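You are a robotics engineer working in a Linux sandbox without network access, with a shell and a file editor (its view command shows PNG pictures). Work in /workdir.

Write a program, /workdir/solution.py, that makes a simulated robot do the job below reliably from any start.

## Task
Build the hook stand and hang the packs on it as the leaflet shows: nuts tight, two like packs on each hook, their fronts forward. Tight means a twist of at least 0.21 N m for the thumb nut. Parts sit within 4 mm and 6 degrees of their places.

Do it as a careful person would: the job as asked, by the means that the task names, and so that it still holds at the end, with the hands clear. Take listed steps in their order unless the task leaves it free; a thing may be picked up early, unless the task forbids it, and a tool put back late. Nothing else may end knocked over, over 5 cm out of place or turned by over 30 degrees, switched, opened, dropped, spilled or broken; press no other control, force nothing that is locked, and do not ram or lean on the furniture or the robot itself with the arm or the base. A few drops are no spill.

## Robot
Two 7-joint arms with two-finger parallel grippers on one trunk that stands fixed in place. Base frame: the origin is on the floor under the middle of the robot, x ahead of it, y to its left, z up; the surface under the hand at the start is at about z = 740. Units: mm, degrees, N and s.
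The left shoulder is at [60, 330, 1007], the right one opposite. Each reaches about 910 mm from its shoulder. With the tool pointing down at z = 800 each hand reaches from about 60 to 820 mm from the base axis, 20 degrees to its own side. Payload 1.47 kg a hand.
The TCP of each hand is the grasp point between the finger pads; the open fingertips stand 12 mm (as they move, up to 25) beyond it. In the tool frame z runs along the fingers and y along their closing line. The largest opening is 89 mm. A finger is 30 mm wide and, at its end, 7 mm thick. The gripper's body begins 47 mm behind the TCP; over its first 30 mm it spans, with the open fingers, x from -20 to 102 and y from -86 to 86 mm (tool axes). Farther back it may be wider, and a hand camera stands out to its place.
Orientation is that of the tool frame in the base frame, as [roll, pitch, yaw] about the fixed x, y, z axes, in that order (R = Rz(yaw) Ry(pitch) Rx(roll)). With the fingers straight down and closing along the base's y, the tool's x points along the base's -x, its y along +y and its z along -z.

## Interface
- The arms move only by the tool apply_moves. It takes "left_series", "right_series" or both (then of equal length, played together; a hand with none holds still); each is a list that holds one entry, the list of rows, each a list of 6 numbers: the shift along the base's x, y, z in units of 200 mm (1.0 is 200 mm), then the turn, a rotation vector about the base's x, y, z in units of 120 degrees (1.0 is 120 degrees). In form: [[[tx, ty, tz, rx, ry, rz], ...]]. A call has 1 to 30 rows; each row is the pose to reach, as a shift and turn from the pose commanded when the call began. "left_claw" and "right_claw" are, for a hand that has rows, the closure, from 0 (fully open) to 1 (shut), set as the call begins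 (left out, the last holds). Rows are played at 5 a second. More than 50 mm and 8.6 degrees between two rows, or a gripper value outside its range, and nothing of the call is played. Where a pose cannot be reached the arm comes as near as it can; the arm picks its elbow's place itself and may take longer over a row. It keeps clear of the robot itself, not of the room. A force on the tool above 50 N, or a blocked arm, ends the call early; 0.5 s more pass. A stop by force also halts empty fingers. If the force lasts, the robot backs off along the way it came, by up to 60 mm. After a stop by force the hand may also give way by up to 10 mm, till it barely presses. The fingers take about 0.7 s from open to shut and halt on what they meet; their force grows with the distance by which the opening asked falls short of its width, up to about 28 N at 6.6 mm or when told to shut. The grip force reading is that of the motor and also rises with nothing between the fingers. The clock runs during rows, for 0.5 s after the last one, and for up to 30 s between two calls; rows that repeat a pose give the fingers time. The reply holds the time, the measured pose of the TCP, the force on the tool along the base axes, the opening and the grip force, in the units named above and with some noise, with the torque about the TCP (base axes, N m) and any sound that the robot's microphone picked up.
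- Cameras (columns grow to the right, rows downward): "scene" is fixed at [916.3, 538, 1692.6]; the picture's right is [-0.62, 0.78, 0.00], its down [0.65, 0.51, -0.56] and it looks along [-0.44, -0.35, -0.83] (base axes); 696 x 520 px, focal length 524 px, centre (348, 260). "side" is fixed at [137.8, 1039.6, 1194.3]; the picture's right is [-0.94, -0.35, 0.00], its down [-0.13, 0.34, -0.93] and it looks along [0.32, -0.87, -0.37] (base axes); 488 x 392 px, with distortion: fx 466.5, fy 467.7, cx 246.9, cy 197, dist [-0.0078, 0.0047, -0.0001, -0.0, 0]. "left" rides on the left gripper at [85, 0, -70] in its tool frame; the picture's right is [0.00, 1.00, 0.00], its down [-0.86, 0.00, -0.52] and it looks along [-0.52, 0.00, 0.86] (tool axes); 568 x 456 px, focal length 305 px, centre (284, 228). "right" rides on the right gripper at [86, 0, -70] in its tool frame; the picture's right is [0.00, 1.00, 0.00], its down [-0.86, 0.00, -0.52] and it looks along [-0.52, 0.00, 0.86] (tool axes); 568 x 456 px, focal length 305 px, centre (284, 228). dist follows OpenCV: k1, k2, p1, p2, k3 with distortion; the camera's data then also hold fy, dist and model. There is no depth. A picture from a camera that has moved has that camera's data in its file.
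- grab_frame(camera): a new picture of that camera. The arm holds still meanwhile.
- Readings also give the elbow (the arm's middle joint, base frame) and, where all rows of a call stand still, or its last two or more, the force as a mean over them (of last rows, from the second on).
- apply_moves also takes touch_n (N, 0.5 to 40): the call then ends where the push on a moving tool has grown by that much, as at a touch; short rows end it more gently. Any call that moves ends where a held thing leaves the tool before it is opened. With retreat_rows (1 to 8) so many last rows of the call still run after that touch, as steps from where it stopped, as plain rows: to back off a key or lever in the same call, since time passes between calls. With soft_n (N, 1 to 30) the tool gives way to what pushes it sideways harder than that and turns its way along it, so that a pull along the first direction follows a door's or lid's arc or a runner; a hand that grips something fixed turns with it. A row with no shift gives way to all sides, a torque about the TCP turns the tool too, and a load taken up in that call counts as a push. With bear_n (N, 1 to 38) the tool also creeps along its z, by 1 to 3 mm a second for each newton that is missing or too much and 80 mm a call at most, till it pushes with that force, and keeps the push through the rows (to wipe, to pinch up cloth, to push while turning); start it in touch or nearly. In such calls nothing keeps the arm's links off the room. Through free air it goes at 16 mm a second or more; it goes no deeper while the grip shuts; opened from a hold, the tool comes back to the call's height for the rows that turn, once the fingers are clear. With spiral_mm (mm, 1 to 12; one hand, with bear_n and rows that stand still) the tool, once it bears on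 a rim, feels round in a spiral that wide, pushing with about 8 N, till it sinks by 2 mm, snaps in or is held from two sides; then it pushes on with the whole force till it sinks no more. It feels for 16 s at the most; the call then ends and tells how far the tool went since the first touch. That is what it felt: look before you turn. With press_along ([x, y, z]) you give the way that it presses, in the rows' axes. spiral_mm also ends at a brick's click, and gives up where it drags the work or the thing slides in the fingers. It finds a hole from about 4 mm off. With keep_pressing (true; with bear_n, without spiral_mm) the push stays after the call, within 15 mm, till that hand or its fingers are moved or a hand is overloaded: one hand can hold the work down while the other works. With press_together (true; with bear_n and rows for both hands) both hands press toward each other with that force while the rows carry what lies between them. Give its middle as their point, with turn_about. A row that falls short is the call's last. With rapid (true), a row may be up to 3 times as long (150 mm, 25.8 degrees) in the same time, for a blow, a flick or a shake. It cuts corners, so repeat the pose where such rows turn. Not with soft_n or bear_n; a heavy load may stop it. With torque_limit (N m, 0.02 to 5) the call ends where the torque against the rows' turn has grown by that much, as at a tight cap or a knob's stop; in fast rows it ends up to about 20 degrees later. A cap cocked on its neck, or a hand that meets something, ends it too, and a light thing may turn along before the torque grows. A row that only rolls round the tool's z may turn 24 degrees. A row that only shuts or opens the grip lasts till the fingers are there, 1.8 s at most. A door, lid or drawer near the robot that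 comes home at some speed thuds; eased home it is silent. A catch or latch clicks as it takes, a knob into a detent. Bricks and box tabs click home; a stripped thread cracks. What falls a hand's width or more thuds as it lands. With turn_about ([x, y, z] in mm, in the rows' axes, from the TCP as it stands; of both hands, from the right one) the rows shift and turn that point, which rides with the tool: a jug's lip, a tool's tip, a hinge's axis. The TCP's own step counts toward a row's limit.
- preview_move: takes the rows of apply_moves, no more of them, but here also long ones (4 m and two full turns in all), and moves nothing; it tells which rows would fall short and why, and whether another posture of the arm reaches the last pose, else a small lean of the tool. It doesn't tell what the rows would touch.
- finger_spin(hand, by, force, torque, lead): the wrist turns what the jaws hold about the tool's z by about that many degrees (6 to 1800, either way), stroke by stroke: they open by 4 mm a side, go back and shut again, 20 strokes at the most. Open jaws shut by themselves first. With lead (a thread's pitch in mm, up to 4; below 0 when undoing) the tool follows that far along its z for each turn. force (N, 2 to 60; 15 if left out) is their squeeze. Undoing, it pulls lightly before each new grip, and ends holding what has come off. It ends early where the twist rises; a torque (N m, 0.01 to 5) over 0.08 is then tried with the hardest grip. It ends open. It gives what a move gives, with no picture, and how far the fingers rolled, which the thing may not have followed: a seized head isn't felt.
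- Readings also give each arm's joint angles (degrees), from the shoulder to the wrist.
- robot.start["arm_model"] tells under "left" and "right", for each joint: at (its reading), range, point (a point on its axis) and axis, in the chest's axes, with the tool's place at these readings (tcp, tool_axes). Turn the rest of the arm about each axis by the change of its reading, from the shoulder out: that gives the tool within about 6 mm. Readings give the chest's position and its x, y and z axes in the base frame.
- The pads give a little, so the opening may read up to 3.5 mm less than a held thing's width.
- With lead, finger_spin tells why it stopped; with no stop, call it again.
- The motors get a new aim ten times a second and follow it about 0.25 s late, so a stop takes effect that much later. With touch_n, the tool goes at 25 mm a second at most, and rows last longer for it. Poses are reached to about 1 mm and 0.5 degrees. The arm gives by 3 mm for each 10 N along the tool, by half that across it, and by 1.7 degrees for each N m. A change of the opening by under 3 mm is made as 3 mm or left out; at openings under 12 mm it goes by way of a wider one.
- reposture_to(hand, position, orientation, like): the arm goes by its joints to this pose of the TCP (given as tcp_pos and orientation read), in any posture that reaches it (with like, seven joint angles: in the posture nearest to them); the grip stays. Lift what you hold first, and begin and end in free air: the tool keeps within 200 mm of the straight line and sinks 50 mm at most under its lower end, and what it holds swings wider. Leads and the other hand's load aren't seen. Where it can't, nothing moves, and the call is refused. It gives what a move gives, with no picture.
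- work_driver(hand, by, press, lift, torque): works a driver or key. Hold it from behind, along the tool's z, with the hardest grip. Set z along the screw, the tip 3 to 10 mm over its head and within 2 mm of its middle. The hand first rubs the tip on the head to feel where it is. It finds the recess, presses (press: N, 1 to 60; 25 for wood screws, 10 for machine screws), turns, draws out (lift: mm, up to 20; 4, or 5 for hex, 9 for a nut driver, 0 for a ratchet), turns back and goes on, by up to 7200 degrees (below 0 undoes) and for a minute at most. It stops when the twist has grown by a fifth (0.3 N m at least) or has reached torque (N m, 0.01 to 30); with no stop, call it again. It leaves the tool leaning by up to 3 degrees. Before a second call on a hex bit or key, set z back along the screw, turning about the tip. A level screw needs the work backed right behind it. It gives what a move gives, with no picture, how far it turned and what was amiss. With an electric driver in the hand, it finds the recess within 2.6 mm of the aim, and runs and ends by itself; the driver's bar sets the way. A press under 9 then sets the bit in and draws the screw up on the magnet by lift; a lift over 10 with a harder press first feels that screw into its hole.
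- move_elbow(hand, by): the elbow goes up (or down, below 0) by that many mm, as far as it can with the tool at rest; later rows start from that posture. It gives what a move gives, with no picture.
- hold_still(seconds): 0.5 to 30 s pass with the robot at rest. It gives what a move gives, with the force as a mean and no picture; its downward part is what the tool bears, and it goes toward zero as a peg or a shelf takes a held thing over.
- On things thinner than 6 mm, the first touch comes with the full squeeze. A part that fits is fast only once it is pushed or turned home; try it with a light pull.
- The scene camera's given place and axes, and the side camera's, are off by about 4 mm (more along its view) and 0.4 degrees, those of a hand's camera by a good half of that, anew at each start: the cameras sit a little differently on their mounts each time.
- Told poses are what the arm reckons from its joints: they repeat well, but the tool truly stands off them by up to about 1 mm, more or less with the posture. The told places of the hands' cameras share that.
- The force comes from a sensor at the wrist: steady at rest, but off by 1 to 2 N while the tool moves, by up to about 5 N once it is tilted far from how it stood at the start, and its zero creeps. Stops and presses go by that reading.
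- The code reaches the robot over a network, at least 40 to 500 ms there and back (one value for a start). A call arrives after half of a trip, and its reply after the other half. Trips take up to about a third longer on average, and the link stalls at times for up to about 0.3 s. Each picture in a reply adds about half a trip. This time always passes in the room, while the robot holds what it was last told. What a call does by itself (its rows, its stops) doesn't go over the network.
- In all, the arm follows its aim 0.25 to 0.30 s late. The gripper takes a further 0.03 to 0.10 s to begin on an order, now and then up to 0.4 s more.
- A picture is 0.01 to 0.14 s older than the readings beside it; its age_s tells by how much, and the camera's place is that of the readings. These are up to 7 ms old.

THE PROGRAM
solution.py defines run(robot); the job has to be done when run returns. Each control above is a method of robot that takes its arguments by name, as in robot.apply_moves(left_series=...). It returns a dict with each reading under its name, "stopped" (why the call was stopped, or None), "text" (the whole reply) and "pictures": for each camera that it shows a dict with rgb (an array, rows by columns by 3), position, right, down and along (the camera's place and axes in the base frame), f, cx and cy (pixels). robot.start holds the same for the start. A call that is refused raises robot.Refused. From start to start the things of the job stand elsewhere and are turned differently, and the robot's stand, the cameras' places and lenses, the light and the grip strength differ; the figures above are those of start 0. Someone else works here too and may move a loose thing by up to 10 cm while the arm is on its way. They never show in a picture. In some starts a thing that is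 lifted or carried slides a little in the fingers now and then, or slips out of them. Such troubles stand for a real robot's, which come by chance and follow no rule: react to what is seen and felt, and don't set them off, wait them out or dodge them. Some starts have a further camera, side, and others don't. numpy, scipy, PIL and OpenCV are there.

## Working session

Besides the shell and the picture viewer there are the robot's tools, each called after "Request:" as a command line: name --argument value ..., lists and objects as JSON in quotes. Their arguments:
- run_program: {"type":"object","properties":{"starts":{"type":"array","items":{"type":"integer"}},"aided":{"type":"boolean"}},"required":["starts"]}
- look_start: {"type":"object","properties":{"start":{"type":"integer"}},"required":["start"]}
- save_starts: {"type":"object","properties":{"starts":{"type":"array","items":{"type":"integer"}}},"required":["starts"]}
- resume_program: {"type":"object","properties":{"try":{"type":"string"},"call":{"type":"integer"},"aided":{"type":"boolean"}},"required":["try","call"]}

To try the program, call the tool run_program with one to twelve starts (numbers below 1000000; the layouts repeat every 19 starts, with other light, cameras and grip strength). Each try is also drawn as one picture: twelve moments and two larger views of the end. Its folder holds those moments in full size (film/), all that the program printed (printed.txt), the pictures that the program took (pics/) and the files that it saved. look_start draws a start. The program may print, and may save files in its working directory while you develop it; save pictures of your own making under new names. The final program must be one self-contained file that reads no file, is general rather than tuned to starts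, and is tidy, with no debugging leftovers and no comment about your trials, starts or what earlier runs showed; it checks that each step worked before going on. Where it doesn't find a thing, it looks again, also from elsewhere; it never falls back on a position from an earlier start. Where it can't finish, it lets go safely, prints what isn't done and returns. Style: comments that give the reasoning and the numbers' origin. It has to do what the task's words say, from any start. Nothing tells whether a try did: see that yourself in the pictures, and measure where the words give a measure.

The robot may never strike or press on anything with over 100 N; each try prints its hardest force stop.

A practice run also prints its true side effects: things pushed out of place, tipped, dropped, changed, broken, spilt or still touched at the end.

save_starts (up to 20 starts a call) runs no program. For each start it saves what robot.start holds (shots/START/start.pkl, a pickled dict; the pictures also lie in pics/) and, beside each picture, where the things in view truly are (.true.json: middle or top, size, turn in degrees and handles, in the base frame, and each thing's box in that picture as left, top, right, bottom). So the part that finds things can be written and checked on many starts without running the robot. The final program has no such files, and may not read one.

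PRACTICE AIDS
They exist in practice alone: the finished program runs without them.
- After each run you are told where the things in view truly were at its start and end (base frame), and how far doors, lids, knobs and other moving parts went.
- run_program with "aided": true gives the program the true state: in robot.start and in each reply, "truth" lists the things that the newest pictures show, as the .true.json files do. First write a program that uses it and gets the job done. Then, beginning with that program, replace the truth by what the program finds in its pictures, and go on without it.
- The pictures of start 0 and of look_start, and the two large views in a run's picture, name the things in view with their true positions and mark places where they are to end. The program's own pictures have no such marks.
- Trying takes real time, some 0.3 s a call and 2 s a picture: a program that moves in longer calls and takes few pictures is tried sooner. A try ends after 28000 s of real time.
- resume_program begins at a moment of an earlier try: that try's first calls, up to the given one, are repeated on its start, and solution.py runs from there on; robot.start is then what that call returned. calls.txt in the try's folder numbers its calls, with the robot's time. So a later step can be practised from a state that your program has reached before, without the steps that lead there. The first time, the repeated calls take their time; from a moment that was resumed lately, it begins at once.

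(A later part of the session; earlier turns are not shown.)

```bash
cd /workdir && cat src/c_fit.py src/d_find.py
```

```text
# ---------------------------------------------------------------- pictures, and fitting shapes to their edges

class Camera:
    """What has been learnt about one hand's camera: its place on the hand and its colour cast."""

    def __init__(self):
        self.mount, self.tuned, self.table = MOUNT.copy(), False, None


class View:
    """One picture of a hand camera."""

    def __init__(self, camera, picture, tcp, opening):
        self.camera, self.rgb, self.opening = camera, picture['rgb'], opening
        self.f = picture['f']
        self.c = np.array([picture['cx'], picture['cy']]) - 0.5
        self.size = np.array(self.rgb.shape[1::-1])
        if 'dist' in picture:
            K = np.array([[self.f, 0, self.c[0]], [0, picture['fy'], self.c[1]], [0, 0, 1]])
            square = np.array([[self.f, 0, self.c[0]], [0, self.f, self.c[1]], [0, 0, 1]])
            self.rgb = cv2.undistort(self.rgb, K, np.asarray(picture['dist'], float), None, square)
        # The place is taken from the TCP, so that what is seen and where the hand goes share one error.
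        axes = Rotation.from_matrix(np.c_[picture['right'], picture['down'], picture['along']]).as_matrix()
        self.tool = pose(tcp, axes @ MOUNT[:3, :3].T)
        self.hand = hand_shape(opening)[1]
        # The root evens out the grain between dark and bright places. Whole numbers, in 64ths, take less memory.
        self.image = np.uint16(64 * cv2.GaussianBlur(16 * np.sqrt(self.rgb.astype(np.float32) + 4), (0, 0), 0.6))
        self.fingers, self.colour, self.map = None, None, None

    @property
    def T(self):
        return self.tool @ self.camera.mount

    @property
    def origin(self):
        return self.T[:3, 3]

    def project(self, P):
        q = carry(inv(self.T), P)
        return self.c + self.f * q[..., :2] / np.maximum(q[..., 2:], 1.0)

    def rays(self, uv):
        uv = np.asarray(uv, float)
        return np.concatenate([(uv - self.c) / self.f, np.ones_like(uv[..., :1])], -1) @ self.T[:3, :3].T

    def shades(self, uv):
        return sample(self.image, uv) / np.float32(64)

    def on_level(self, uv, z):
        d = self.rays(uv)
        return self.origin + d * (z - self.origin[2]) / np.minimum(d[..., 2:], -1e-3)

    def sees(self, P, others=(), border=5):
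        """Which points lie in the picture, and behind neither the fingers nor the other things."""
        uv = self.project(P)
        ok = ((uv > border) & (uv < self.size - border)).all(1)
        i = np.flatnonzero(ok)
        for shape, T, grow in [(self.hand, self.tool, 1.5)] + [(s, T, 1.0) for s, T in others]:
            hidden = shape.entry(T, self.origin, P[i] - self.origin, grow) < 1
            ok[i[hidden]] = False
            i = i[~hidden]
        return ok

    def edge_points(self, shape, T, others=()):
        """Indices of the shape's edge points that this picture shows."""
        d = unit(carry(inv(T), self.origin) - shape.P)
        a, b = (d * shape.F).sum(1), (d * shape.G).sum(1)
        i = np.flatnonzero(np.where(shape.smooth, a * b < 0, np.maximum(a, b) > 0.05))
        P = carry(T, shape.P[i])
        ok = self.sees(P, others)
        return i[ok][shape.entry(T, self.origin, P[ok] - self.origin, -0.15) >= 1]

    def find_edges(self, P, tangents, reach):
        """For each point: the normal, the offset (px) of the nearest strong edge along it, and a weight."""
        uv = self.project(P)
        t = unit(self.project(P + 0.1 * tangents) - uv)
        n = np.c_[-t[:, 1], t[:, 0]]
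        s = np.arange(-reach - 1.5, reach + 1.6, 0.5)
        across = uv[:, None] + s[:, None] * n[:, None]
        profile = sum(self.shades(across + k * t[:, None]) for k in (-1.2, 0, 1.2)) / 3
        slope, s = norm(profile[:, 2:] - profile[:, :-2]), s[1:-1]
        inner = slope[:, 1:-1]
        peaks = inner * (inner >= slope[:, :-2]) * (inner > slope[:, 2:]) * np.exp(-(s[1:-1] / reach) ** 2)
        j, k = peaks.argmax(1) + 1, np.arange(len(P))
        a, b, c = slope[k, j - 1], slope[k, j], slope[k, j + 1]
        # The grain makes slopes of about 3; a plain edge has more than 13.
        weight = np.clip((b - 3) / 10, 0, 1) * (peaks.max(1) > 0)
        offset = s[j] + 0.25 * (a - c) / np.minimum(a - 2 * b + c, -1e-6)
        return n, np.where(weight > 0, offset, 0), weight

    def edge_terms(self, shape, T, others, reach):
        """Visible edge points, how their offsets change as they move (px/mm), the offsets and the weights."""
        i = self.edge_points(shape, T, others)
        if len(i) < 4:
            return np.zeros((0, 3)), np.zeros((0, 3)), np.zeros(0), np.zeros(0)
        P = carry(T, shape.P[i])
        n, offset, weight = self.find_edges(P, shape.T[i] @ T[:3, :3].T, reach)
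        q = carry(inv(self.T), P)
        rate = np.c_[n, -(n * q[:, :2]).sum(1) / q[:, 2]] * self.f / q[:, 2:]
        return P, rate @ self.T[:3, :3].T, offset, weight


def sample(image, uv):
    uv = np.asarray(uv, np.float32)
    return cv2.remap(image, uv[..., 0], uv[..., 1], cv2.INTER_LINEAR, borderMode=cv2.BORDER_REPLICATE)


def jacobian(P, rate, frame):
    """Change of the edge offsets with shifts (mm) and turns (degrees) along the axes of a frame."""
    R = frame[:3, :3]
    return np.c_[rate @ R, np.radians(np.cross(P - frame[:3, 3], rate) @ R)]


def robust_step(J, offset, weight, scale, stiffness, gone):
    """Least squares that discounts stray edges, with a spring back to where the fit began."""
    x = np.zeros(J.shape[1])
    for k in (3.0, 2.0, 1.0, 1.0, 1.0):
        w = weight / (1 + ((offset - J @ x) / (k * scale)) ** 2)
        x = np.linalg.solve(J.T @ (J * w[:, None]) + np.diag(stiffness), J.T @ (w * offset) - stiffness * gone)
    return x


def moved(T, frame, x):
    R = frame[:3, :3]
    return shifted(turned(T, from_rotvec(R @ x[3:]), frame[:3, 3]), R @ x[:3])


# How far a fit is expected to shift (mm) and turn (degrees) along each axis.
ON_TABLE = (10, 10, 0.01, 0.01, 0.01, 15)
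ANY_WAY = (10, 10, 5, 10, 10, 15)
IN_FINGERS = (0.3, 0.4, 2, 0.4, 4, 0.6)
COARSE, FINE = (10, 7, 5, 3, 2, 2), (4, 3, 2, 1.5)


def fit(shape, T, views, freedom=ON_TABLE, others=(), reaches=FINE, axes=np.eye(3)):
    """Moves a shape till its edges lie on those in the pictures. Gives the pose and the share of edges found."""
    # Neighbouring edge points do not err independently, hence the firm spring.
    stiffness = 10 / np.asarray(freedom, float) ** 2
    gone, share = np.zeros(6), 0.0
    for reach in reaches:
        P, rate, offset, weight = map(np.concatenate, zip(*[v.edge_terms(shape, T, others, reach) for v in views]))
        if len(P) < 10:
            return T, 0.0
        frame = pose(carry(T, shape.middle), axes)
        J = jacobian(P, rate, frame)
        x = robust_step(J, offset, weight, reach / 4, stiffness, gone)
        T, gone = moved(T, frame, x), gone + x
        # Edges are found to 0.8 px, and the shapes are true to 0.4 mm.
        share = np.mean(np.minimum(2 * weight, 1) * (np.abs(offset - J @ x) < np.maximum(0.8, 0.4 * norm(rate))))
    return T, share


def calibrate(camera, views, T, others=()):
    """Finds the camera's true place on the hand, and the base's pose, from views of the base from all round."""
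    stiffness = 1 / np.array([20, 20, 0.02, 0.01, 0.01, 10, 4, 4, 8, 0.5, 0.5, 0.5]) ** 2
    gone = np.zeros(12)
    for reach in (14, 10, 8, 6, 4, 3, 2, 2, 1.5):
        frame = pose(T[:3, 3])
        terms = [v.edge_terms(BASE, T, others, reach) for v in views]
        J = np.vstack([np.c_[jacobian(P, rate, frame), -jacobian(P, rate, v.T)] for v, (P, rate, _, _) in zip(views, terms)])
        offset, weight = (np.concatenate([t[k] for t in terms]) for k in (2, 3))
        x = robust_step(J, offset, weight, reach / 4, stiffness * (30 if reach > 6 else 3), gone)
        T, gone = moved(T, frame, x[:6]), gone + x
        camera.mount = camera.mount @ pose(x[6:9], from_rotvec(x[9:]))
    return T, np.mean(np.minimum(2 * weight, 1) * (np.abs(offset - J @ x) < 0.8))


# ---------------------------------------------------------------- finding things by their colour and outline
# Colours are logarithms of red and blue over green, less those of the table, which takes out the light and the cast.

HUES = {'pink': (37, 17), 'purple': (71, 17), 'blue': (120, 25), 'yellow': (-81, 16), 'green': (-118, 21)}
GRID = 3.0
GRID_X, GRID_Y = np.arange(150, 1100, GRID), np.arange(-800, 800, GRID)


def ramp(x, low, high):
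    return np.clip((x - low) / (high - low), 0, 1)


def log_colours(view):
    return np.log(cv2.GaussianBlur(view.rgb.astype(np.float32), (0, 0), 0.9) + 3)


def table_colour(views):
    """The table's is the commonest colour in the pictures."""
    c = np.vstack([log_colours(v)[::6, ::6][~covered(v)[::6, ::6]] for v in views])
    tint = c[:, ::2] - c[:, 1:2]
    counts, r, b = np.histogram2d(*tint.T, bins=80, range=((-0.4, 0.4), (-0.6, 0.2)))
    i, j = np.unravel_index(ndimage.gaussian_filter(counts, 1.5).argmax(), counts.shape)
    return np.median(c[norm(tint - (r[i], b[j])) < 0.04], 0)


def covered(view, bodies=None):
    """The pixels that these bodies take up (by default the fingers)."""
    if bodies is None:
        if view.fingers is None:
            view.fingers = covered(view, [(view.hand, view.tool)])
        return view.fingers
    uv = np.stack(np.meshgrid(*[np.arange(1.5, n, 4) for n in view.size]), -1)
    rays, hit = view.rays(uv.reshape(-1, 2)), np.zeros(uv.shape[:2], np.uint8)
    for shape, T in bodies:
        hit |= np.isfinite(shape.entry(T, view.origin, rays, 3.0)).reshape(hit.shape)
    return cv2.resize(hit, tuple(view.size), interpolation=cv2.INTER_NEAREST) > 0


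def colour_map(view, colour):
    """For each pixel, from 0 to 1, how well it has the colour. The view keeps the last such map."""
    if colour != view.colour:
        c = log_colours(view) - view.camera.table
        red, blue, bright = c[..., 0] - c[..., 1], c[..., 2] - c[..., 1], c.mean(-1)
        depth, hue = np.hypot(red, blue), np.degrees(np.arctan2(blue, red))
        if colour in HUES:
            m = ramp(depth, 0.24, 0.4) * ramp(HUES[colour][1] - np.abs(hue - HUES[colour][0]), -2, 2)
        elif colour == 'wood':
            m = ramp(red, 0.06, 0.11) * ramp(blue, 0.1, 0.04) * ramp(blue / np.maximum(red, 0.01), -3.2, -2.4)
        elif colour == 'table':
            m = ramp(depth, 0.1, 0.06) * ramp(bright, -0.9, -0.7)
        elif colour == 'grey':
            m = ramp(depth, 0.45, 0.35) * ramp(bright, -1.0, -0.8)
        else:
            # Dark parts are darker than their surroundings and, unlike shadows, bluer.
            around = cv2.resize(bright, None, fx=0.125, fy=0.125, interpolation=cv2.INTER_AREA)
            around = cv2.morphologyEx(np.clip(around, -0.6, 0.1), cv2.MORPH_CLOSE, np.ones((15, 15)))
            darkness = cv2.resize(around, tuple(view.size)) - bright + 1.5 * np.minimum(blue, 0.25)
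            m = ramp(darkness, 0.6, 0.9) * ramp(depth, 0.5, 0.38)
        if colour not in ('table', 'dark', 'grey'):
            # Labels and print are holes in the colour.
            m = np.maximum(m, ndimage.binary_fill_holes(m > 0.5) & (m <= 0.5))
        view.colour, view.map = colour, np.uint8(255 * m)
    return view.map / np.float32(255)


def silhouette(view, solids):
    """The pixels that these (solid, pose) pairs take up, with 2 mm to spare."""
    mask = np.zeros(view.size[::-1], np.uint8)
    for solid, T in solids:
        V = carry(T, solid.V + 2 * unit(solid.V - solid.V.mean(0)))
        if carry(inv(view.T), V)[:, 2].min() > 20:
            cv2.fillConvexPoly(mask, cv2.convexHull(np.int32(view.project(V).round())), 1)
    return mask > 0


def evidence(view, colour, known, table=None):
    """+1 where a pixel has the colour and -1 where not; 0 where a known thing explains it or may be in the way."""
    e = 2 * colour_map(view, colour) - 1
    if table and colour in ('yellow', 'dark'):
        # The floor is yellowish and the room is dark, so these colours only count against the table's top.
        rows, columns = np.nonzero(e > 0)
        e[rows, columns] *= table.distance(view.on_level(np.c_[columns, rows], TABLE)) < -4
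    e[covered(view) | covered(view, [(t.shape, t.T) for t in known if t.shape is EASEL])] = 0
    e[silhouette(view, [(s, t.T) for t in known if t.colour == colour for s in t.kind.marked])] = 0
    # Any thing has dark places, so there the dark colour tells nothing either way.
    e[silhouette(view, [(s, t.T) for t in known if t.kind.loose for s in t.shape.solids]) & ((e < 0) | (colour == 'dark'))] = 0
    return e


def votes(views, maps, z):
    """For a grid of points at one height: the mean evidence of the pictures that see them."""
    total, seen = np.zeros((2, len(GRID_X), len(GRID_Y)), np.float32)
    for view, e in zip(views, maps):
        K = np.array([[view.f, 0, view.c[0]], [0, view.f, view.c[1]], [0, 0, 1]])
        H = K @ inv(view.T)[:3] @ np.array([[0, GRID, GRID_X[0]], [GRID, 0, GRID_Y[0]], [0, 0, z], [0, 0, 1]])
        ahead = H[2, 0] * np.arange(len(GRID_Y)) + H[2, 1] * np.arange(len(GRID_X))[:, None] + H[2, 2] > 30
        e = cv2.warpPerspective(e, H, total.shape[::-1], flags=cv2.INTER_LINEAR | cv2.WARP_INVERSE_MAP) * ahead
        total, seen = total + e, seen + (e != 0)
    return np.where(seen >= min(2, len(views)), total / np.maximum(seen, 1), -1)


def table_outline(views):
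    """The table's top, as the smallest rectangle round the large patches of its colour."""
    top = votes(views, [evidence(v, 'table', []) for v in views], TABLE) > 0
    labels, _ = ndimage.label(cv2.morphologyEx(np.uint8(top), cv2.MORPH_OPEN, np.ones((15, 15))))
    i, j = np.nonzero((labels > 0) & (np.bincount(labels.ravel())[labels] * GRID ** 2 > 150 ** 2))
    corners = cv2.boxPoints(cv2.minAreaRect(np.float32(np.c_[GRID_X[i], GRID_Y[j]])))
    return Solid(cv2.convexHull(corners)[:, 0], -1e4, 1e4)


def patches(views, maps, heights):
    """Middles of the places that have the colour from most sides, the largest first."""
    level = np.max([votes(views, maps, TABLE + z) for z in heights], 0)
    # Widening the patches bridges the bar's ribs.
    labels, _ = ndimage.label(ndimage.binary_dilation(level > 0.25))
    found = []
    for k, window in enumerate(ndimage.find_objects(labels), 1):
        weight = np.maximum(level[window], 0) ** 2 * (labels[window] == k)
        corner = np.array([GRID_X[window[0].start], GRID_Y[window[1].start]])
        found.append((weight.sum() * GRID ** 2, corner + GRID * np.array(ndimage.center_of_mass(weight))))
    return sorted(found, key=lambda f: -f[0])


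def best_views(views, point, radius, bodies, count):
    """Indices of a few pictures that show the place well and from different sides."""
    P = point + 0.6 * radius * np.array([(0, 0, 0), (1, 0, 0), (-1, 0, 0), (0, 1, 0), (0, -1, 0)]) + 5 * EZ
    worth = np.array([v.sees(P, bodies).mean() ** 2 / norm(v.origin - point) for v in views])
    ways, chosen = unit([v.origin - point for v in views]), []
    while len(chosen) < count and worth.max() > 1e-4:
        chosen.append(worth.argmax())
        worth = worth * (0.4 + 0.6 * ramp(norm(ways - ways[chosen[-1]]), 0, 0.7))
        worth[chosen] = 0
    return chosen


class Cutout:
    """The evidence round one point, at a size that suits a kind of thing."""

    def __init__(self, view, e, kind, point, reach):
        self.view, self.kind = view, kind
        self.mm = max(1.3, kind.radius / 45)
        self.zoom = norm(point - view.origin) / view.f / self.mm
        self.centre = view.project(point)
        self.half, self.room = int(1.4 * kind.radius / self.mm), int(1.8 * reach / self.mm)
        size = 2 * (self.half + self.room) + 1
        self.e = cv2.warpAffine(e, np.c_[self.zoom * np.eye(2), size // 2 - self.zoom * self.centre], (size, size))
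        self.rate = (view.project(point + np.eye(3)) - self.centre) * self.zoom

    def outline(self, T, half):
        image = np.zeros((2 * half + 1,) * 2, np.float32)
        layers = [(solid.V, 1) for solid in self.kind.marked]
        if self.kind.shape is PACK and carry(inv(T), self.view.origin)[1] > 11:
            layers.append((PACK_BACK, 0))
        for V, shade in layers:
            uv = (self.view.project(carry(T, V)) - self.centre) * self.zoom + half
            cv2.fillConvexPoly(image, cv2.convexHull(np.int32(uv * 16)), shade, cv2.LINE_8, 4)
        return image

    def gains(self, T, shifts):
        """The evidence (in square mm) inside the thing's outline, for each of these shifts from T."""
        sums = cv2.matchTemplate(self.e, self.outline(T, self.half), cv2.TM_CCORR)
        return sample(sums, (shifts @ self.rate + self.room)[None])[0] * self.mm ** 2

    def overlap(self, T):
        """What the thing's outline and the colour next to it have in common, and what they cover together."""
        inside = self.outline(T, self.half + self.room)
        near = cv2.dilate(inside, np.ones((9, 9)))
        has, told = np.maximum(self.e, 0), np.abs(self.e)
        return np.array([(inside * has).sum(), (inside * told + (near - inside) * has).sum()])


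def wire_seen(T, views, others=()):
    """The share of a hook's wire that shows as a line in the pictures."""
    P = carry(T, np.linspace(WIRE[0] + (0, -6, 0), WIRE[1], 20))
    seen = [0.0] * 6
    for view in views:
        Q = P[view.sees(P, list(others) + [(SADDLE, T)])]
        if len(Q):
            across = unit(np.cross(Q - view.origin, T[:3, 1]))
            c = view.shades(view.project(Q[:, None] + np.linspace(-5.5, 5.5, 12)[:, None] * across[:, None]))
            # A line stands out from both its sides; the edge of another thing does from one only.
            seen += list(ramp(np.minimum(*[norm(c[:, 3:-3] - c[:, [k]]) for k in (0, -1)]).max(1), 8, 22))
    return np.mean(seen)


def marks_seen(kind, T, colour, views, others=()):
    """From -1 to 1, how well the spots that tell a thing's sides apart agree with the pictures."""
    total, count = 0.0, 0.1
    for (points, normal, sign), view in itertools.product(kind.spots, views):
        P = carry(T, points)
        facing = unit(view.origin - P.mean(0)) @ T[:3, :3] @ normal
        P = P[view.sees(P, others)]
        if facing > 0.15 and len(P):
            total += sign * facing * (2 * sample(colour_map(view, colour), view.project(P)[None]) - 1).sum()
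            count += facing * len(P)
    return total / count


def likely(kind, T, colour, views, others):
    """From 0 to 1: do the details fit this pose, and is there room for the thing?"""
    V = carry(T, kind.shape.V)
    depth = max([TABLE - V[:, 2].min()] + [-shape.distance(carry(inv(S), V)).min() for shape, S in others if shape is not EASEL])
    detail = wire_seen(T, views, others) if kind.shape is HOOK else marks_seen(kind, T, colour, views, others) if kind.spots else 1
    return (0.6 + 0.4 * detail) * (1 - 0.5 * ramp(depth, 3, 8))


def orientations(kind, anyhow):
    step = np.clip(600 / kind.radius, 4, 15) if kind.loose else 3.0
    for R in kind.rests:
        span = 360 / len(kind.alike) if abs(R[2, 2]) > 0.9 else 360
        yield from (turn(EZ, a) @ R for a in np.arange(0, span, step))
    if anyhow:
        yield from Rotation.random(anyhow, random_state=1).as_matrix()


def level_under(point, known):
    """The height of the table, the board or the base plate at a place."""
    for thing in known:
        if thing.shape in (BOARD, BASE):
            plate = thing.shape.solids[0]
            if plate.distance(np.r_[carry(inv(thing.T), point)[:2], plate.V[:, 2].mean()]) < 0:
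                return TABLE + plate.V[:, 2].max()
    return TABLE


def settle(kind, T, views, known, reaches=FINE):
    """Fits a loose thing. It is taken to lie flat on what is under it unless the pictures clearly say otherwise."""
    others = [(t.shape, t.T) for t in known]
    if not kind.loose:
        return fit(kind.shape, T, views, ON_TABLE, others, reaches)
    T, share = fit(kind.shape, T, views, ANY_WAY, others, reaches)
    up = max((R @ S[:3, :3] for R in kind.rests for S in kind.twins), key=lambda R: R[2] @ T[2, :3])[2]
    R = from_rotvec(unit(np.cross(T[:3, :3] @ up, EZ)) * angle(T[:3, :3] @ up, EZ)) @ T[:3, :3]
    middle = carry(T, kind.middle)
    flat = kind.resting(R, middle[:2], level_under(middle, known))
    if kind.differ(T, flat)[0] < 4 and kind.differ(T, flat)[1] < 8:
        flat, flat_share = fit(kind.shape, flat, views, ON_TABLE, others, FINE[1:])
        if flat_share > share - 0.05:
            return flat, flat_share
    return T, share


def floor_of(kind, T):
    """How far over the table a thing is to be sought again; 0 for one on the ground."""
    height = lowest(kind.shape, T) - TABLE
    return height if height > 29 else 0


def match(kind, colour, xy, views, maps, known, floor=0, anyhow=0, seeds=()):
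    """The pose near xy that best explains the pictures, and how well it does (0 to 1)."""
    others = [(t.shape, t.T) for t in known]
    level = TABLE + floor if floor else level_under(np.r_[xy, 0], known)
    point = np.r_[xy, level + min(kind.middle[2], 30)]
    chosen = best_views(views, point, kind.radius, others, 5)
    if not chosen:
        return None, 0.0
    reach = np.clip(0.7 * kind.radius, 20, 60)
    views, cutouts = [views[i] for i in chosen], [Cutout(views[i], maps[i], kind, point, reach + 15) for i in chosen]
    across = np.linspace(-reach, reach, 21)
    lifts = np.arange(-24 if floor else TABLE - level, 29, 4.0) if kind.loose else [0.0]
    shifts = np.array(list(itertools.product(across, across, lifts)))
    ranked = []
    for R in orientations(kind, anyhow):
        T = kind.resting(R, xy, level)
        centred = point - carry(T, kind.middle)
        # A picture in which something unknown hides the thing must not outvote the others.
        gains = sum(np.maximum(g, 0.2 * g) for g in (c.gains(shifted(T, centred), shifts - centred) for c in cutouts))
        ranked.append((gains.max(), shifted(T, shifts[gains.argmax()])))
    ranked.sort(key=lambda r: -r[0])
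    tried = []
    for gain, T in ranked:
        if len(tried) >= 8 + anyhow // 40 or gain < max((0.7 if len(tried) > 1 else 0.3) * ranked[0][0], 1.0):
            break
        if all(kind.differ(T, S)[1] >= 25 for S in tried):
            tried.append(T)
    best = None, 0.0
    for T in list(seeds) + tried:
        T, share = settle(kind, T, views, known, COARSE[1:])
        turns = [T @ S for S in kind.twins[:len(kind.twins) // len(kind.alike)]]
        detail, T = max(((likely(kind, S, colour, views, others), S) for S in turns), key=lambda d: d[0])
        common, both = sum(c.overlap(T) for c in cutouts)
        quality = share * detail * common / max(both, 1)
        if quality > best[1]:
            best = T, quality
    return best


# The heights over the table at which to sift for each kind, and the least area (square mm) that counts.
SIFT = {'board': ([8], 10000), 'base': ([7], 1000), 'easel': ([20, 26], 100), 'bar': ([8, 16, 24], 500),
        'hook': ([12, 22, 42], 60), 'nut': ([12, 22, 42], 60), 'pack': ([12, 24, 45, 66], 100)}
ON_STAND = 135.0                 # height of the bar and the wires over the table


def find(names, colour, views, world, where, floor=0, anyhow=0, seeds=()):
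    """Things of these kinds and this colour that are not yet known, as (quality, thing).

    They are sought at the seeds and at points that pass where(); anyhow is the number of odd leans to try.
    """
    (heights, least), known = SIFT[names[0]], world.known()
    maps = [evidence(v, colour, known, world.table) for v in views]
    places = [(xy, floor, anyhow, []) for area, xy in patches(views, maps, np.add(heights, floor))
              if area > least and where(np.r_[xy, TABLE + 10])]
    found = []
    for xy, *how in [(T[:2, 3], floor_of(KINDS[names[0]], T), 0, [T]) for T in seeds] + places[:12]:
        tries = [(KINDS[name], *match(KINDS[name], colour, xy, views, maps, known, *how)) for name in names]
        kind, T, quality = max(tries, key=lambda t: t[2])
        if T is not None:
            found.append((quality, Thing(kind, colour, T)))
    return sorted(found, key=lambda f: -f[0])


# A post is as grey as the base and takes on the colours round it, so it is sought by its long edges.

def long_edges(view, known, table):
    """Straight edges over the table that belong to no known thing, as the rays through their two ends."""
    flat = [t for t in known if t.shape in (BASE, BOARD)]
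    taken = np.uint8(covered(view) | covered(view, [(t.shape, t.T) for t in known if t not in flat]))
    for t in flat:
        for uv in view.project(carry(t.T, t.shape.P[view.edge_points(t.shape, t.T)])):
            cv2.circle(taken, np.int32(uv.round()), 3, 1, -1)
    found = cv2.createLineSegmentDetector(quant=1.2).detect(np.uint8(view.image.mean(-1) / 66))[0]
    ends = np.reshape([] if found is None else found, (-1, 2, 2))
    ends = ends[(norm(ends[:, 0] - ends[:, 1]) > 25) & (table.distance(view.on_level(ends, TABLE)).min(1) < -10)]
    return view.rays(np.reshape([e for e in ends if sample(taken, np.linspace(*e, 10)[None]).mean() < 0.4], (-1, 2, 2)))


def shared_edges(views, known, table):
    """The middles and directions of the edges that two pictures share, the longest first."""
    found = []
    for (a, A), (b, B) in itertools.combinations([(v.origin, long_edges(v, known, table)) for v in views], 2):
        # An edge spans a plane with its camera. The rays through its ends meet the other edge's plane in two points.
        m, n = (unit(np.cross(rays[:, 0], rays[:, 1])) for rays in (A, B))
        i, j = np.nonzero(np.abs(m @ n.T) < 0.985)
        P = np.concatenate([o + rays * ((normal @ (other - o))[:, None, None] / (rays @ normal[..., None] + 1e-9))
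                            for o, rays, other, normal in ((a, A[i], b, n[j]), (b, B[j], a, m[i]))], 1)
        d = unit(np.cross(m[i], n[j]))
        s = np.sort((P @ d[..., None]).reshape(-1, 2, 2))
        common, whole = s[..., 1].min(1) - s[..., 0].max(1), np.ptp(s, (1, 2))
        ok = (common > 20) & (whole < POST_TOP) & (np.abs(P[..., 2] - TABLE - 80).max(1) < 90) & (table.distance(P).max(1) < 30)
        found += zip(common[ok] ** 2 / whole[ok], P[ok].mean(1), d[ok])
    edges = []
    for _, p, d in sorted(found, key=lambda f: -f[0]):
        if all(norm(np.cross(p - q, e)) > 4 or abs(d @ e) < 0.99 for q, e in edges):
            edges.append((p, d))
    return edges


def post_quality(T, share, views, known):
    """A post is grey, and it rests on something. Only when it is upright can it be in a holder or a socket."""
    others, upright = [(t.shape, t.T) for t in known], tilt_of(T) < 5
    room = min([lowest(POST, T) - (level_under(T[:3, 3], known) if upright else TABLE)]
               + [gap(POST, T, shape, S, 12) for shape, S in others if not (upright and shape in (BASE, BOARD))])
    # A picture of a whole post has some 250 edge points; a few of them fit anywhere.
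    seen = ramp(sum(len(v.edge_points(POST, T, others)) for v in views), 100, 350)
    return share * seen * (0.35 + 0.2 * marks_seen(KINDS['post'], T, 'grey', views, others)) * (1 - 0.5 * ramp(abs(room), 3, 8))


def match_post(guesses, views, known):
    """The best pose for a post from these guesses, and its quality. Its long edges also fit when it is shifted or reversed."""
    kind, others = KINDS['post'], [(t.shape, t.T) for t in known]
    views = [views[i] for i in best_views(views, carry(guesses[0], kind.middle), kind.radius, others, 4)]
    fits = [fit(POST, T, views, ANY_WAY, others, COARSE[2:5]) for T in guesses if views]
    T, share = max(fits, key=lambda f: f[1], default=(guesses[0], 0))
    if share < 0.25:
        return T, 0.0
    shifts = [T @ pose((kind.middle[2] + z) * EZ, turn(EX, a)) @ pose(-kind.middle) for z in range(-50, 51, 5) for a in (0, 180)]
    shifts.sort(key=lambda S: -post_quality(*fit(POST, S, views, ANY_WAY, others, (3,)), views, known))
    fits = [settle(kind, S, views, known) for S in shifts[:4]]
    return max(((T, post_quality(T, share, views, known)) for T, share in fits), key=lambda f: f[1])


def find_posts(views, world, seeds, *without):
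    """Posts as (quality, thing): first those at the seeds, and then, if more are asked for, the best one elsewhere."""
    for T, quality in sorted((match_post([T], views, world.known(*without)) for T in seeds), key=lambda f: -f[1]):
        yield quality, Thing(KINDS['post'], 'grey', T)
    known, found = world.known(*without), []
    for p, d in shared_edges(views, known, world.table)[:12]:
        x = unit(np.cross(d, EZ) + 1e-6 * EX)
        # The edge may be any of the four, and the post rolled in any way.
        frames = [pose(p, np.c_[x, np.cross(d, x), d] @ turn(EZ, a)) for a in range(0, 360, 45)]
        found.append(match_post([T @ pose((8, 8, -POST_SHOULDER / 2)) for T in frames], views, known))
    if found:
        # The best of so many tries is flattered by chance.
        T, quality = max(found, key=lambda f: f[1])
        yield 0.8 * quality, Thing(KINDS['post'], 'grey', T)
```

```bash
cd /workdir && cat src/e_arm.py; sed -n 1,260p src/f_plan.py
```

```text
# ---------------------------------------------------------------- the arms

class Trouble(Exception):
    """A step did not go as planned."""


def split(R):
    """A tool orientation as a lean from straight down (a rotation vector) and a spin about the vertical."""
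    lean = unit(np.cross(-EZ, R[:, 2])) * angle(-EZ, R[:, 2])
    return lean, heading((from_rotvec(-lean) @ R @ DOWN)[:, 0])


def tool_axes(spin, lean=(0, 0, 0)):
    return from_rotvec(lean) @ turn(EZ, spin) @ DOWN


def backed(T, distance):
    """The tool drawn back along its fingers."""
    return shifted(T, -distance * T[:3, 2])


class Kinematics:
    """The arm's joints, from the model that the robot gives."""

    WRIST = 247.0                # from the TCP back to the wrist's height, by that model

    def __init__(self, model, chest, side):
        self.side = side
        self.at = np.array(model['at'], float)
        self.low, self.high = np.array(model['range'], float).T
        self.points = carry(chest, model['point'])
        self.axes = unit(model['axis']) @ chest[:3, :3].T
        self.cross = np.array([np.cross(np.eye(3), a) for a in self.axes])
        self.tool = chest @ pose(model['tcp'], Rotation.from_matrix(np.transpose(model['tool_axes'])).as_matrix())
        self.shoulder = self.points[0]
        # The first joint reads 0 when the arm points straight ahead; it may count either way round.
        self.sense = np.sign(self.axes[0][2])

    def forward(self, q):
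        """The tool's pose, and each joint's place and axis."""
        a = np.radians(q - self.at)[:, None, None]
        turns = np.eye(3) + np.sin(a) * self.cross + (1 - np.cos(a)) * (self.cross @ self.cross)
        R, p, points, axes = np.eye(3), np.zeros(3), [], []
        for Q, point, axis in zip(turns, self.points, self.axes):
            points.append(R @ point + p)
            axes.append(R @ axis)
            R = R @ Q
            p = points[-1] - R @ point
        return pose(p, R) @ self.tool, np.array(points), np.array(axes)

    def converge(self, T, q):
        """Joint angles near q that reach T with the elbow as upright as may be, or None."""
        q = np.array(q, float)
        for _ in range(30):
            now, points, axes = self.forward(q)
            error = np.r_[(T[:3, 3] - now[:3, 3]) / 300, np.radians(rotvec(T[:3, :3] @ now[:3, :3].T))]
            if norm(error) < 3e-3:
                return q
            J = np.c_[np.cross(axes, now[:3, 3] - points) / 300, axes].T
            J[:, 2] *= 0.2
            step = J.T @ np.linalg.solve(J @ J.T + (1e-4 + 0.02 * norm(error)) * np.eye(6), error)
            step[2] *= 0.2
            q += np.degrees(step) * min(1.0, 0.5 / np.abs(step).max())
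            q[3] = max(q[3], 30.0)
        return None

    def solve(self, T, margin=10.0):
        """An elbow-up posture for the pose, off the joints' ends, the trunk and the other arm's side; or None."""
        wrist = backed(T, self.WRIST)[:3, 3]
        if not 190 + margin < norm(wrist - self.shoulder) < 745 - 2 * margin:
            return None
        if min(norm(wrist[:2] - xy) for xy in (0, self.shoulder[:2] * (1, -1))) < 210 + 2 * margin or self.side * T[1, 3] < 2 * margin - 300:
            return None
        a = heading(wrist - self.shoulder)
        # The last joint is at its end when the camera's side of the hand faces the shoulder.
        first = self.sense * a, 10, 0, 110, 0, 60, self.sense * wrap(a - split(T[:3, :3])[1] - 180)
        q = self.converge(T, first)
        if q is not None:
            q[[4, 6]] = wrap(q[[4, 6]])
        if q is None or q[3] < 30 + margin or np.any(q < self.low + margin) or np.any(q > self.high - margin):
            return None
        return q

    def polar(self, T, q=None):
        """A pose as radius, bearing, height, roll and lean about the shoulder. Even steps in these suit the joints."""
        lean, spin = split(T[:3, :3])
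        d = T[:3, 3] - self.shoulder
        a, last = heading(d), 0 if q is None else self.sense * q[6]
        return np.r_[norm(d[:2]), a, T[2, 3], last + wrap(a - spin - 180 - last), (turn(EZ, -a) @ lean)[:2]]

    def unpolar(self, u):
        R = turn(EZ, u[1])
        return pose(self.shoulder * (1, 1, 0) + R @ (u[0], 0, u[2]), R @ tool_axes(-180 - u[3], (u[4], u[5], 0)))

    @staticmethod
    def rows_between(u, v):
        """How many rows the way takes, a little under the 50 mm and 8.6 degrees that one may have."""
        d = v - u
        mm = norm([d[0], np.radians(d[1]) * max(u[0], v[0]), d[2]])
        return max(mm / 46, np.hypot(d[1] - d[3], norm(d[4:]) + abs(np.radians(d[1])) * max(norm(u[4:]), norm(v[4:]))) / 7.6)


class Load:
    """What a hand holds: G is the tool's pose in the thing's frame."""

    def __init__(self, thing, G, width):
        self.thing, self.G, self.width = thing, G, width


class Dropped(Trouble):
    def __init__(self, thing):
        super().__init__(f'the {thing} slipped out of the fingers')
        self.thing = thing


class Arm:
    def __init__(self, robot, name):
        self.robot, self.name = robot, name
        self.side = 1 if name == 'left' else -1
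        start = robot.start
        chest = pose(start['chest position'], np.transpose(start['chest axes']))
        self.joints = Kinematics(start['arm_model'][name], chest, self.side)
        self.camera, self.load = Camera(), None
        # Beside its shoulder and above everything, the hand is out of the other one's way.
        self.parking = pose((300, 560 * self.side, 1080), tool_axes(100 * self.side))
        self.read(start)
        self.aim, self.arrivals = self.T.copy(), 0

    def read(self, reply):
        n = self.name
        self.T = pose(reply[n + '_tcp_pos'], Rotation.from_euler('xyz', reply[n + '_orientation'], degrees=True).as_matrix())
        self.q = np.array(reply[n + '_joint angles'], float)
        self.opening, self.stopped = reply[n + '_opening'], reply['stopped'] or ''
        if self.load:
            self.load.thing.T = self.T @ inv(self.load.G)

    def call(self, tool, **arguments):
        """Any tool that moves this arm by itself."""
        self.read(getattr(self.robot, tool)(hand=self.name, **arguments))
        self.aim, self.arrivals = self.T.copy(), 0

    def series(self, poses):
        """The poses as rows, in their units of 200 mm and 120 degrees; the turns count on past half a turn."""
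        rows, last = [], np.zeros(3)
        for T in poses:
            v = rotvec(T[:3, :3] @ self.aim[:3, :3].T)
            last = min(v, v - 360 * unit(v), key=lambda w: norm(w - last))
            rows.append(np.r_[(T[:3, 3] - self.aim[:3, 3]) / 200, last / 120].tolist())
        return {self.name + '_series': [rows]}

    def gets_through(self, poses):
        picked = np.linspace(len(poses) - 1, 0, min(len(poses), 30)).round().astype(int)[::-1]
        try:
            return 'every row is in reach' in self.robot.preview_move(**self.series([poses[i] for i in picked]))['text']
        except self.robot.Refused:
            return False

    def play(self, poses, opening=None, **options):
        """One call of apply_moves through these poses. Tells whether the last one was reached."""
        if opening is not None:
            options[self.name + '_claw'] = float(np.clip(1 - opening / OPEN, 0, 1))
        self.read(self.robot.apply_moves(**self.series(poses), **options))
        distance, twist = apart(self.T, poses[-1])
        arrived = not self.stopped and distance < 5 and twist < 3
        # Rows count from the commanded pose, which is not told. After a stop it is near the measured one,
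        # and from then on the mean of the readings in free air gives it.
        if not arrived or 'bear_n' in options:
            self.aim, self.arrivals = self.T.copy(), 0
        elif 'touch_n' in options or opening is not None:
            self.aim = poses[-1]
        else:
            self.arrivals += 1
            self.aim = between(poses[-1], self.T, max(1 / self.arrivals, 0.25))
        # The pads give by 3.5 mm at the most, so a narrower grip is empty.
        if self.load and ('left the tool' in self.stopped or self.opening < max(self.load.width - 5.5, 0.6)):
            thing, self.load = self.load.thing, None
            raise Dropped(thing)
        return arrived

    def follow(self, poses, opening=None, **options):
        """Plays any number of rows, and one more for the arm to catch up."""
        poses = poses + poses[-1:]
        while poses:
            # Rows are turns from the call's first pose, so a call must stay short of half a turn.
            n = next((i for i, T in enumerate(poses[:30]) if apart(T, self.aim)[1] > 160), 30)
            if not self.play(poses[:n], opening, **options):
                return False
            poses, opening = poses[n:], None
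        return True

    def move(self, *targets, pace=20.0, **options):
        """Goes straight to each target in turn, pace mm a row."""
        return self.follow(line([self.aim, *targets], pace), **options)

    def grip(self, opening):
        self.play([self.aim] * 2, opening)

    def reposture(self, T):
        q = self.joints.solve(T, 0)
        try:
            self.call('reposture_to', position=T[:3, 3].tolist(), **({} if q is None else {'like': q.tolist()}),
                      orientation=Rotation.from_matrix(T[:3, :3]).as_euler('xyz', degrees=True).tolist())
        except self.robot.Refused:
            return False
        return apart(self.T, T)[0] < 5

    def look(self):
        picture = self.robot.grab_frame(camera=self.name)['pictures'][self.name]
        return View(self.camera, picture, self.T[:3, 3], self.opening)


# ---------------------------------------------------------------- room to move

ROOMY = 15.0                     # clearance on the way; things are known to about 3 mm, and the arm cuts corners a little
SNUG = 1.8                       # least clearance at a grip: 1 mm for the arm and 0.8 for the measurement
SWAY = 2.5                       # a hanging pack may be brushed aside by this much
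OVER_ALL = TABLE + 110           # above a standing pack, wherever someone may have put it
OVER_FLAT = TABLE + 45           # above whatever lies flat
FOREARM = 65.0                   # radius of the wrist and the forearm
STEEPEST = 72                    # degrees; if the hand leans more than this, its body meets the table
HOVER = 55.0                     # the hand comes and goes along its fingers for this far


class World:
    """The things on the table, as far as they are known."""

    def __init__(self, things=(), table=None):
        self.things, self.table = list(things), table

    def known(self, *without):
        return [t for t in self.things if t not in without]

    def bodies(self, *without):
        return [(t.shape, t.T) for t in self.known(*without)]

    def gap(self, shape, poses, without=(), enough=ROOMY):
        """The least distance of a shape, at any of these poses, from the things."""
        for T, thing in itertools.product(poses, self.known(*without)):
            if enough > -3:
                sway = SWAY if thing.slot and thing.shape is PACK else 0
                enough = gap(shape, T, thing.shape, thing.T, enough - sway) + sway
        return enough

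    def margin(self, V):
        """The distance of points from the table's top, and from the wall at its far edge."""
        return min(V[:, 2].min() - TABLE, self.table.V[:, 0].max() - V[:, 0].max() if self.table else np.inf)

    def hand_room(self, opening, poses, without=(), enough=ROOMY):
        hand = hand_shape(opening)[0]
        return self.gap(hand, poses, without, min(enough, *(self.margin(carry(T, hand.V)) for T in poses)))

    def caught(self, thing):
        """For a hook whose wire passes through the board's rail: the point where it does, in the hook's frame."""
        wire = np.linspace(WIRE[0], WIRE[1], 30)
        for board in (t for t in self.things if t.shape is BOARD and thing.shape is HOOK):
            inside = BOARD.solids[1].distance(carry(inv(board.T) @ thing.T, wire)) < -1
            if inside.sum() > 3:
                return tuple(wire[inside].mean(0))
        return None

    def arm_room(self, arm, q):
        points = arm.joints.forward(q)[1]
        P = np.linspace(points[4], points[3], 5)
        return min([P[:, 2].min() - TABLE] + [t.shape.distance(carry(inv(t.T), P)).min() for t in self.things]) - FOREARM

    def clearance(self, arm, T, opening):
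        """The room round the hand and its load with the tool at T, and how far they are over the height to travel at."""
        bodies, held = [(hand_shape(opening)[0], T)], []
        if arm.load:
            held.append(arm.load.thing)
            bodies.append((arm.load.thing.shape, T @ inv(arm.load.G)))
        V, floor = np.vstack([carry(S, shape.V) for shape, S in bodies]), OVER_ALL
        if held and len(self.things) == sum(STOCK.values()):
            # A load stays low wherever no tall thing can have been put: one may be moved by 100 mm, and is 60 wide.
            tall = [t.middle[:2] for t in self.known(*held) if t.kind.loose and not t.slot and carry(t.T, t.shape.V)[:, 2].max() > OVER_FLAT - 10]
            floor = np.where((norm(V[:, None, :2] - np.reshape(tall, (-1, 2))) < 140).any(1), OVER_ALL, OVER_FLAT)
        return min(self.margin(V), *(self.gap(shape, [S], held) for shape, S in bodies)), (V[:, 2] - floor).min()

    def lookout(self, arm, thing, distances, earlier, then=None):
        """A pose from which the camera sees the thing well, and from another side than in the earlier views."""
        k, point = arm.joints, thing.middle
        P = carry(thing.T, thing.shape.hull[::len(thing.shape.hull) // 24])
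        held = [arm.load.thing] if arm.load else []
        others = [(t.shape, t.T) for t in self.known(thing, *held) if t.shape not in (BASE, BOARD)]
        here, next_stop = k.polar(arm.aim, arm.q), None if then is None else k.polar(then)
        options = []
        for spin, (back, oblique) in itertools.product(range(0, 360, 20), ((0, 0), (15, 1.0), (-20, 0.7))):
            R = turn(EZ, spin) @ turn(EY, back) @ DOWN
            along = R @ MOUNT[:3, 2]
            # Costs are in seconds of travel. Two views tell the depth well when they are 40 degrees apart.
            alike = sum(0.4 * max(40 - angle(along, point - v.origin), 0) for v in earlier)
            for i, distance in enumerate(distances):
                T = pose(point - distance * along - R @ MOUNT[:3, 3], R)
                u = k.polar(T)
                travel = k.rows_between(here, u) + (0 if then is None else 0.6 * k.rows_between(u, next_stop))
                options.append((0.2 * travel + oblique + alike + 2.5 * i, T))
        best = np.inf, None
        for cost, T in sorted(options, key=lambda o: o[0]):
            if cost >= best[0]:
                break
            q = k.solve(T, 14)
            if q is None or self.arm_room(arm, q) < 5:
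                continue
            room, height = self.clearance(arm, T, arm.opening if held else OPEN)
            if room >= ROOMY and height > -5:
                origin = carry(T, MOUNT[:3, 3])
                hidden = np.any([shape.entry(S, origin, P - origin) < 0.97 for shape, S in others], 0)
                best = min(best, (cost + 12 * np.mean(hidden), T), key=lambda o: o[0])
        return best[1]

    def spots(self, thing, near, shun=()):
        """Free places on the table, well spread, those on the way between the near points first."""
        P = np.array(list(itertools.product(GRID_X[::10], GRID_Y[::10], [TABLE + 5])))
        P = P[self.table.distance(P) < -60]
        free = np.min([t.shape.distance(carry(inv(t.T), P)) for t in self.known(thing)], 0)
        cost = sum(norm(P - p) for p in near) + 6 * np.maximum(130 - free, 0) + np.maximum(P[:, 0] - 600, 0)
        cost[np.any([free < 45] + [norm(P - p) < 170 for p in shun], 0)] = np.inf
        for _ in range(14):
            p = P[cost.argmin()]
            if np.isfinite(cost.min()):
                yield p[:2]
            cost[norm(P - p) < 100] = np.inf


class Router:
    """Finds a way from where an arm is to a goal. A way is a list of polar poses (see Kinematics.polar)."""

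    def __init__(self, world, arm, goal, opening):
        self.world, self.arm, self.joints, self.goal, self.opening = world, arm, arm.joints, goal, opening
        self.a, self.b = arm.joints.polar(arm.aim, arm.q), arm.joints.polar(goal, arm.joints.solve(goal, -1))
        self.ends = [(T[:2, 3], *world.clearance(arm, T, opening)) for T in (arm.aim, goal)]

    def free(self, u):
        T = self.joints.unpolar(u)
        room, height = self.world.clearance(self.arm, T, self.opening)
        # Near the two ends, little more room can be asked for than there is at them.
        near = [(norm(T[:2, 3] - xy), *rest) for xy, *rest in self.ends]
        if (room < min(ROOMY, *(min(r, 7) + 0.3 * d for d, r, h in near)) - 1.5
                or height < min(0, *(h + 1.5 * max(d - 30, 0) for d, r, h in near)) - 3):
            return False
        q = self.joints.solve(T, -1)
        return q is not None and self.world.arm_room(self.arm, q) > -5

    def stations(self, way, per_row=2):
        """Even steps along a way, less its first pose."""
        return [w for u, v in zip(way, way[1:]) for w in np.linspace(u, v, per_row * int(np.ceil(self.joints.rows_between(u, v))) + 1)[1:]]

    def passable(self, way):
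        stations = self.stations(way)
        return all(self.free(u) for first in (2, 0, 1, 3) for u in stations[first::4])

    def low_way(self, aside):
        """The lowest way over a track that bends aside by so much. It climbs as late, and sinks as early, as it can."""
        a, b = (self.joints.unpolar(u)[:3, 3] for u in (self.a, self.b))
        via = np.r_[self.joints.polar(pose((a + b) / 2 + aside * unit(np.cross(EZ, b - a))))[:2], (self.a + self.b)[2:] / 2]
        track = [self.a, via, self.b] if aside else [self.a, self.b]
        way = np.array([self.a] + self.stations([u * (1, 1, 0, 1, 1, 1) for u in track])[:-1] + [self.b])
        i, j = 0, len(way) - 1
        while j - i > 1:
            z = min(way[i, 2], way[j, 2])
            i, j, n = (i + 1, j, i + 1) if way[i, 2] == z else (i, j - 1, j - 1)
            way[n, 2] = z
            while not self.free(way[n]):
                way[n, 2] += 15
                if way[n, 2] > 1150:
                    return None
        way[:, 2] = ndimage.maximum_filter1d(way[:, 2], 3)
        return [self.a, *way, self.b]

    def risk(self, way):
        """What slips out bounces about as far as it has fallen, and must not get over the table's edge."""
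        load = self.arm.load
        poses = [self.joints.unpolar(u) @ inv(load.G) for u in self.stations(way, 1)]
        falls = np.array([lowest(load.thing.shape, T) - TABLE + 15 for T in poses])
        return (np.exp(np.minimum(self.world.table.distance(np.array(poses)[:, :3, 3]) / falls, 1)) + falls / 600).sum()

    def grow(self, tree, target):
        """Extends the nearest of these ways toward the target, as far as it is free."""
        way = min(tree, key=lambda way: self.joints.rows_between(way[-1], target))
        tree.append(way + list(itertools.takewhile(self.free, self.stations([way[-1], target])))[-1:])
        return tree[-1]

    def explore(self):
        """Ways grown from both ends toward random poses till they meet, with the needless corners left out."""
        random, trees = np.random.default_rng(0), [[[self.a]], [[self.b]]]
        for i in range(300):
            target = self.a + (self.b - self.a) * random.random(3)[[0, 0, 0, 1, 2, 2]] + random.normal(0, (110, 14, 0, 25, 10, 10))
            target[2:4] = random.uniform(min(self.a[2], self.b[2]), 1150), np.clip(target[3], -160, 160)
            if i % 5 > 2:
                target = trees[i % 2][random.integers(len(trees[i % 2]))][-1] + random.normal((-20, 0, 40, 0, 0, 0), (40, 4, 25, 10, 8, 8))
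            one = self.grow(trees[i % 2], target)
            other = self.grow(trees[1 - i % 2], one[-1])
            if np.allclose(one[-1], other[-1]):
                way, short = (one + other[-2::-1])[::-1 if i % 2 else 1], [self.a]
                while len(way) > 1:
                    way = way[next((n for n in range(len(way) - 1, 1, -1) if self.passable([way[0], way[n]])), 1):]
                    short.append(way[0])
                yield short
                trees = [[[self.a]], [[self.b]]]

    def ways(self):
        if self.arm.load:
            yield from sorted(filter(None, map(self.low_way, (0, -80, 80, -170, 170))), key=self.risk)
        for z in np.arange(min(self.a[2], self.b[2]), 1160, 30):
            yield [self.a, *(np.r_[u[:2], max(u[2], z), u[3:]] for u in (self.a, self.b)), self.b]
        yield from self.explore()

    def rows(self):
        """The poses to play, or None. The arm tells whether it gets through them from the posture that it is in."""
        for way in itertools.islice(filter(self.passable, self.ways()), 4):
            poses = [self.arm.aim] + [self.joints.unpolar(u) for u in self.stations(way, 1)[:-1]] + [self.goal]
            steps = np.diff(np.array(poses)[:, :3, 3], axis=0)
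            # A repeated row at each corner keeps the lagging arm from cutting it.
            corners = [False] + [norm(unit(s) - unit(t)) * norm(s) > 15 for s, t in zip(steps, steps[1:])] + [False]
            if self.arm.gets_through(poses[1:]):
                return line([T for T, corner in zip(poses, corners) for _ in range(1 + corner)], 49, 8.4)
        return None


# ---------------------------------------------------------------- where parts go

class Slot:
    """A part's place on its mates.

    way: the poses in the mate's frame that the part passes on its way in;
    slack: how far short of the last one it may come to rest; steepest: how far the tool may lean there.
    """

    def __init__(self, name, kind, colour, mates, way, slack=2.5, steepest=60):
        self.name, self.kind, self.colour, self.mates = name, KINDS[kind], colour, mates
        self.way, self.slack, self.steepest = way, slack, steepest
        self.thing, self.steps, self.troubles, self.misfits = None, 0, 0, 0
        self.fast, self.later = kind != 'nut', []
        for mate in mates:
            mate.later.append(self)

    @property
    def pinned(self):
        """Whether later parts hold this one in."""
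        return any(slot.thing for slot in self.later)

    def error(self):
        """How far the part is off its place: mm at its middle, and degrees."""
        T, want = self.thing.T, self.poses()[-1]
        return self.kind.differ(T, want)[0], min(apart(T @ S, want)[1] for S in self.kind.alike)

    def within(self, share=1.0):
        """Whether the part is in this share of the task's 4 mm and 6 degrees."""
        return bool(np.all(np.less(self.error(), (4 * share, 6 * share))))

    def poses(self):
        frame = self.mates[0].thing.T
        if len(self.mates) == 2:
            # The bar goes on the two studs, wherever the posts' play has left them.
            a, b = (carry(m.thing.T, POST_TOP * EZ) for m in self.mates)
            frame = flat_pose(*((a + b) / 2 - POST_TOP * EZ), heading(b - a))
        # Parts stay upright on a mate that leans: a pack about its hole, the others about their foot.
        pivot = PACK_HOLE * EZ * (self.kind.shape is PACK)
        return [flat_pose(*carry(frame @ P, pivot), yaw_of(frame)) @ pose(R=P[:3, :3]) @ pose(-pivot) for P in self.way]


class Spot:
    """A place on the table to put something down, for another grip or out of the way.

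    spare: how far over the table it is let go, where a leaning finger's corner would touch first.
    """

    mates, slack, steepest = [], 5.0, STEEPEST
```

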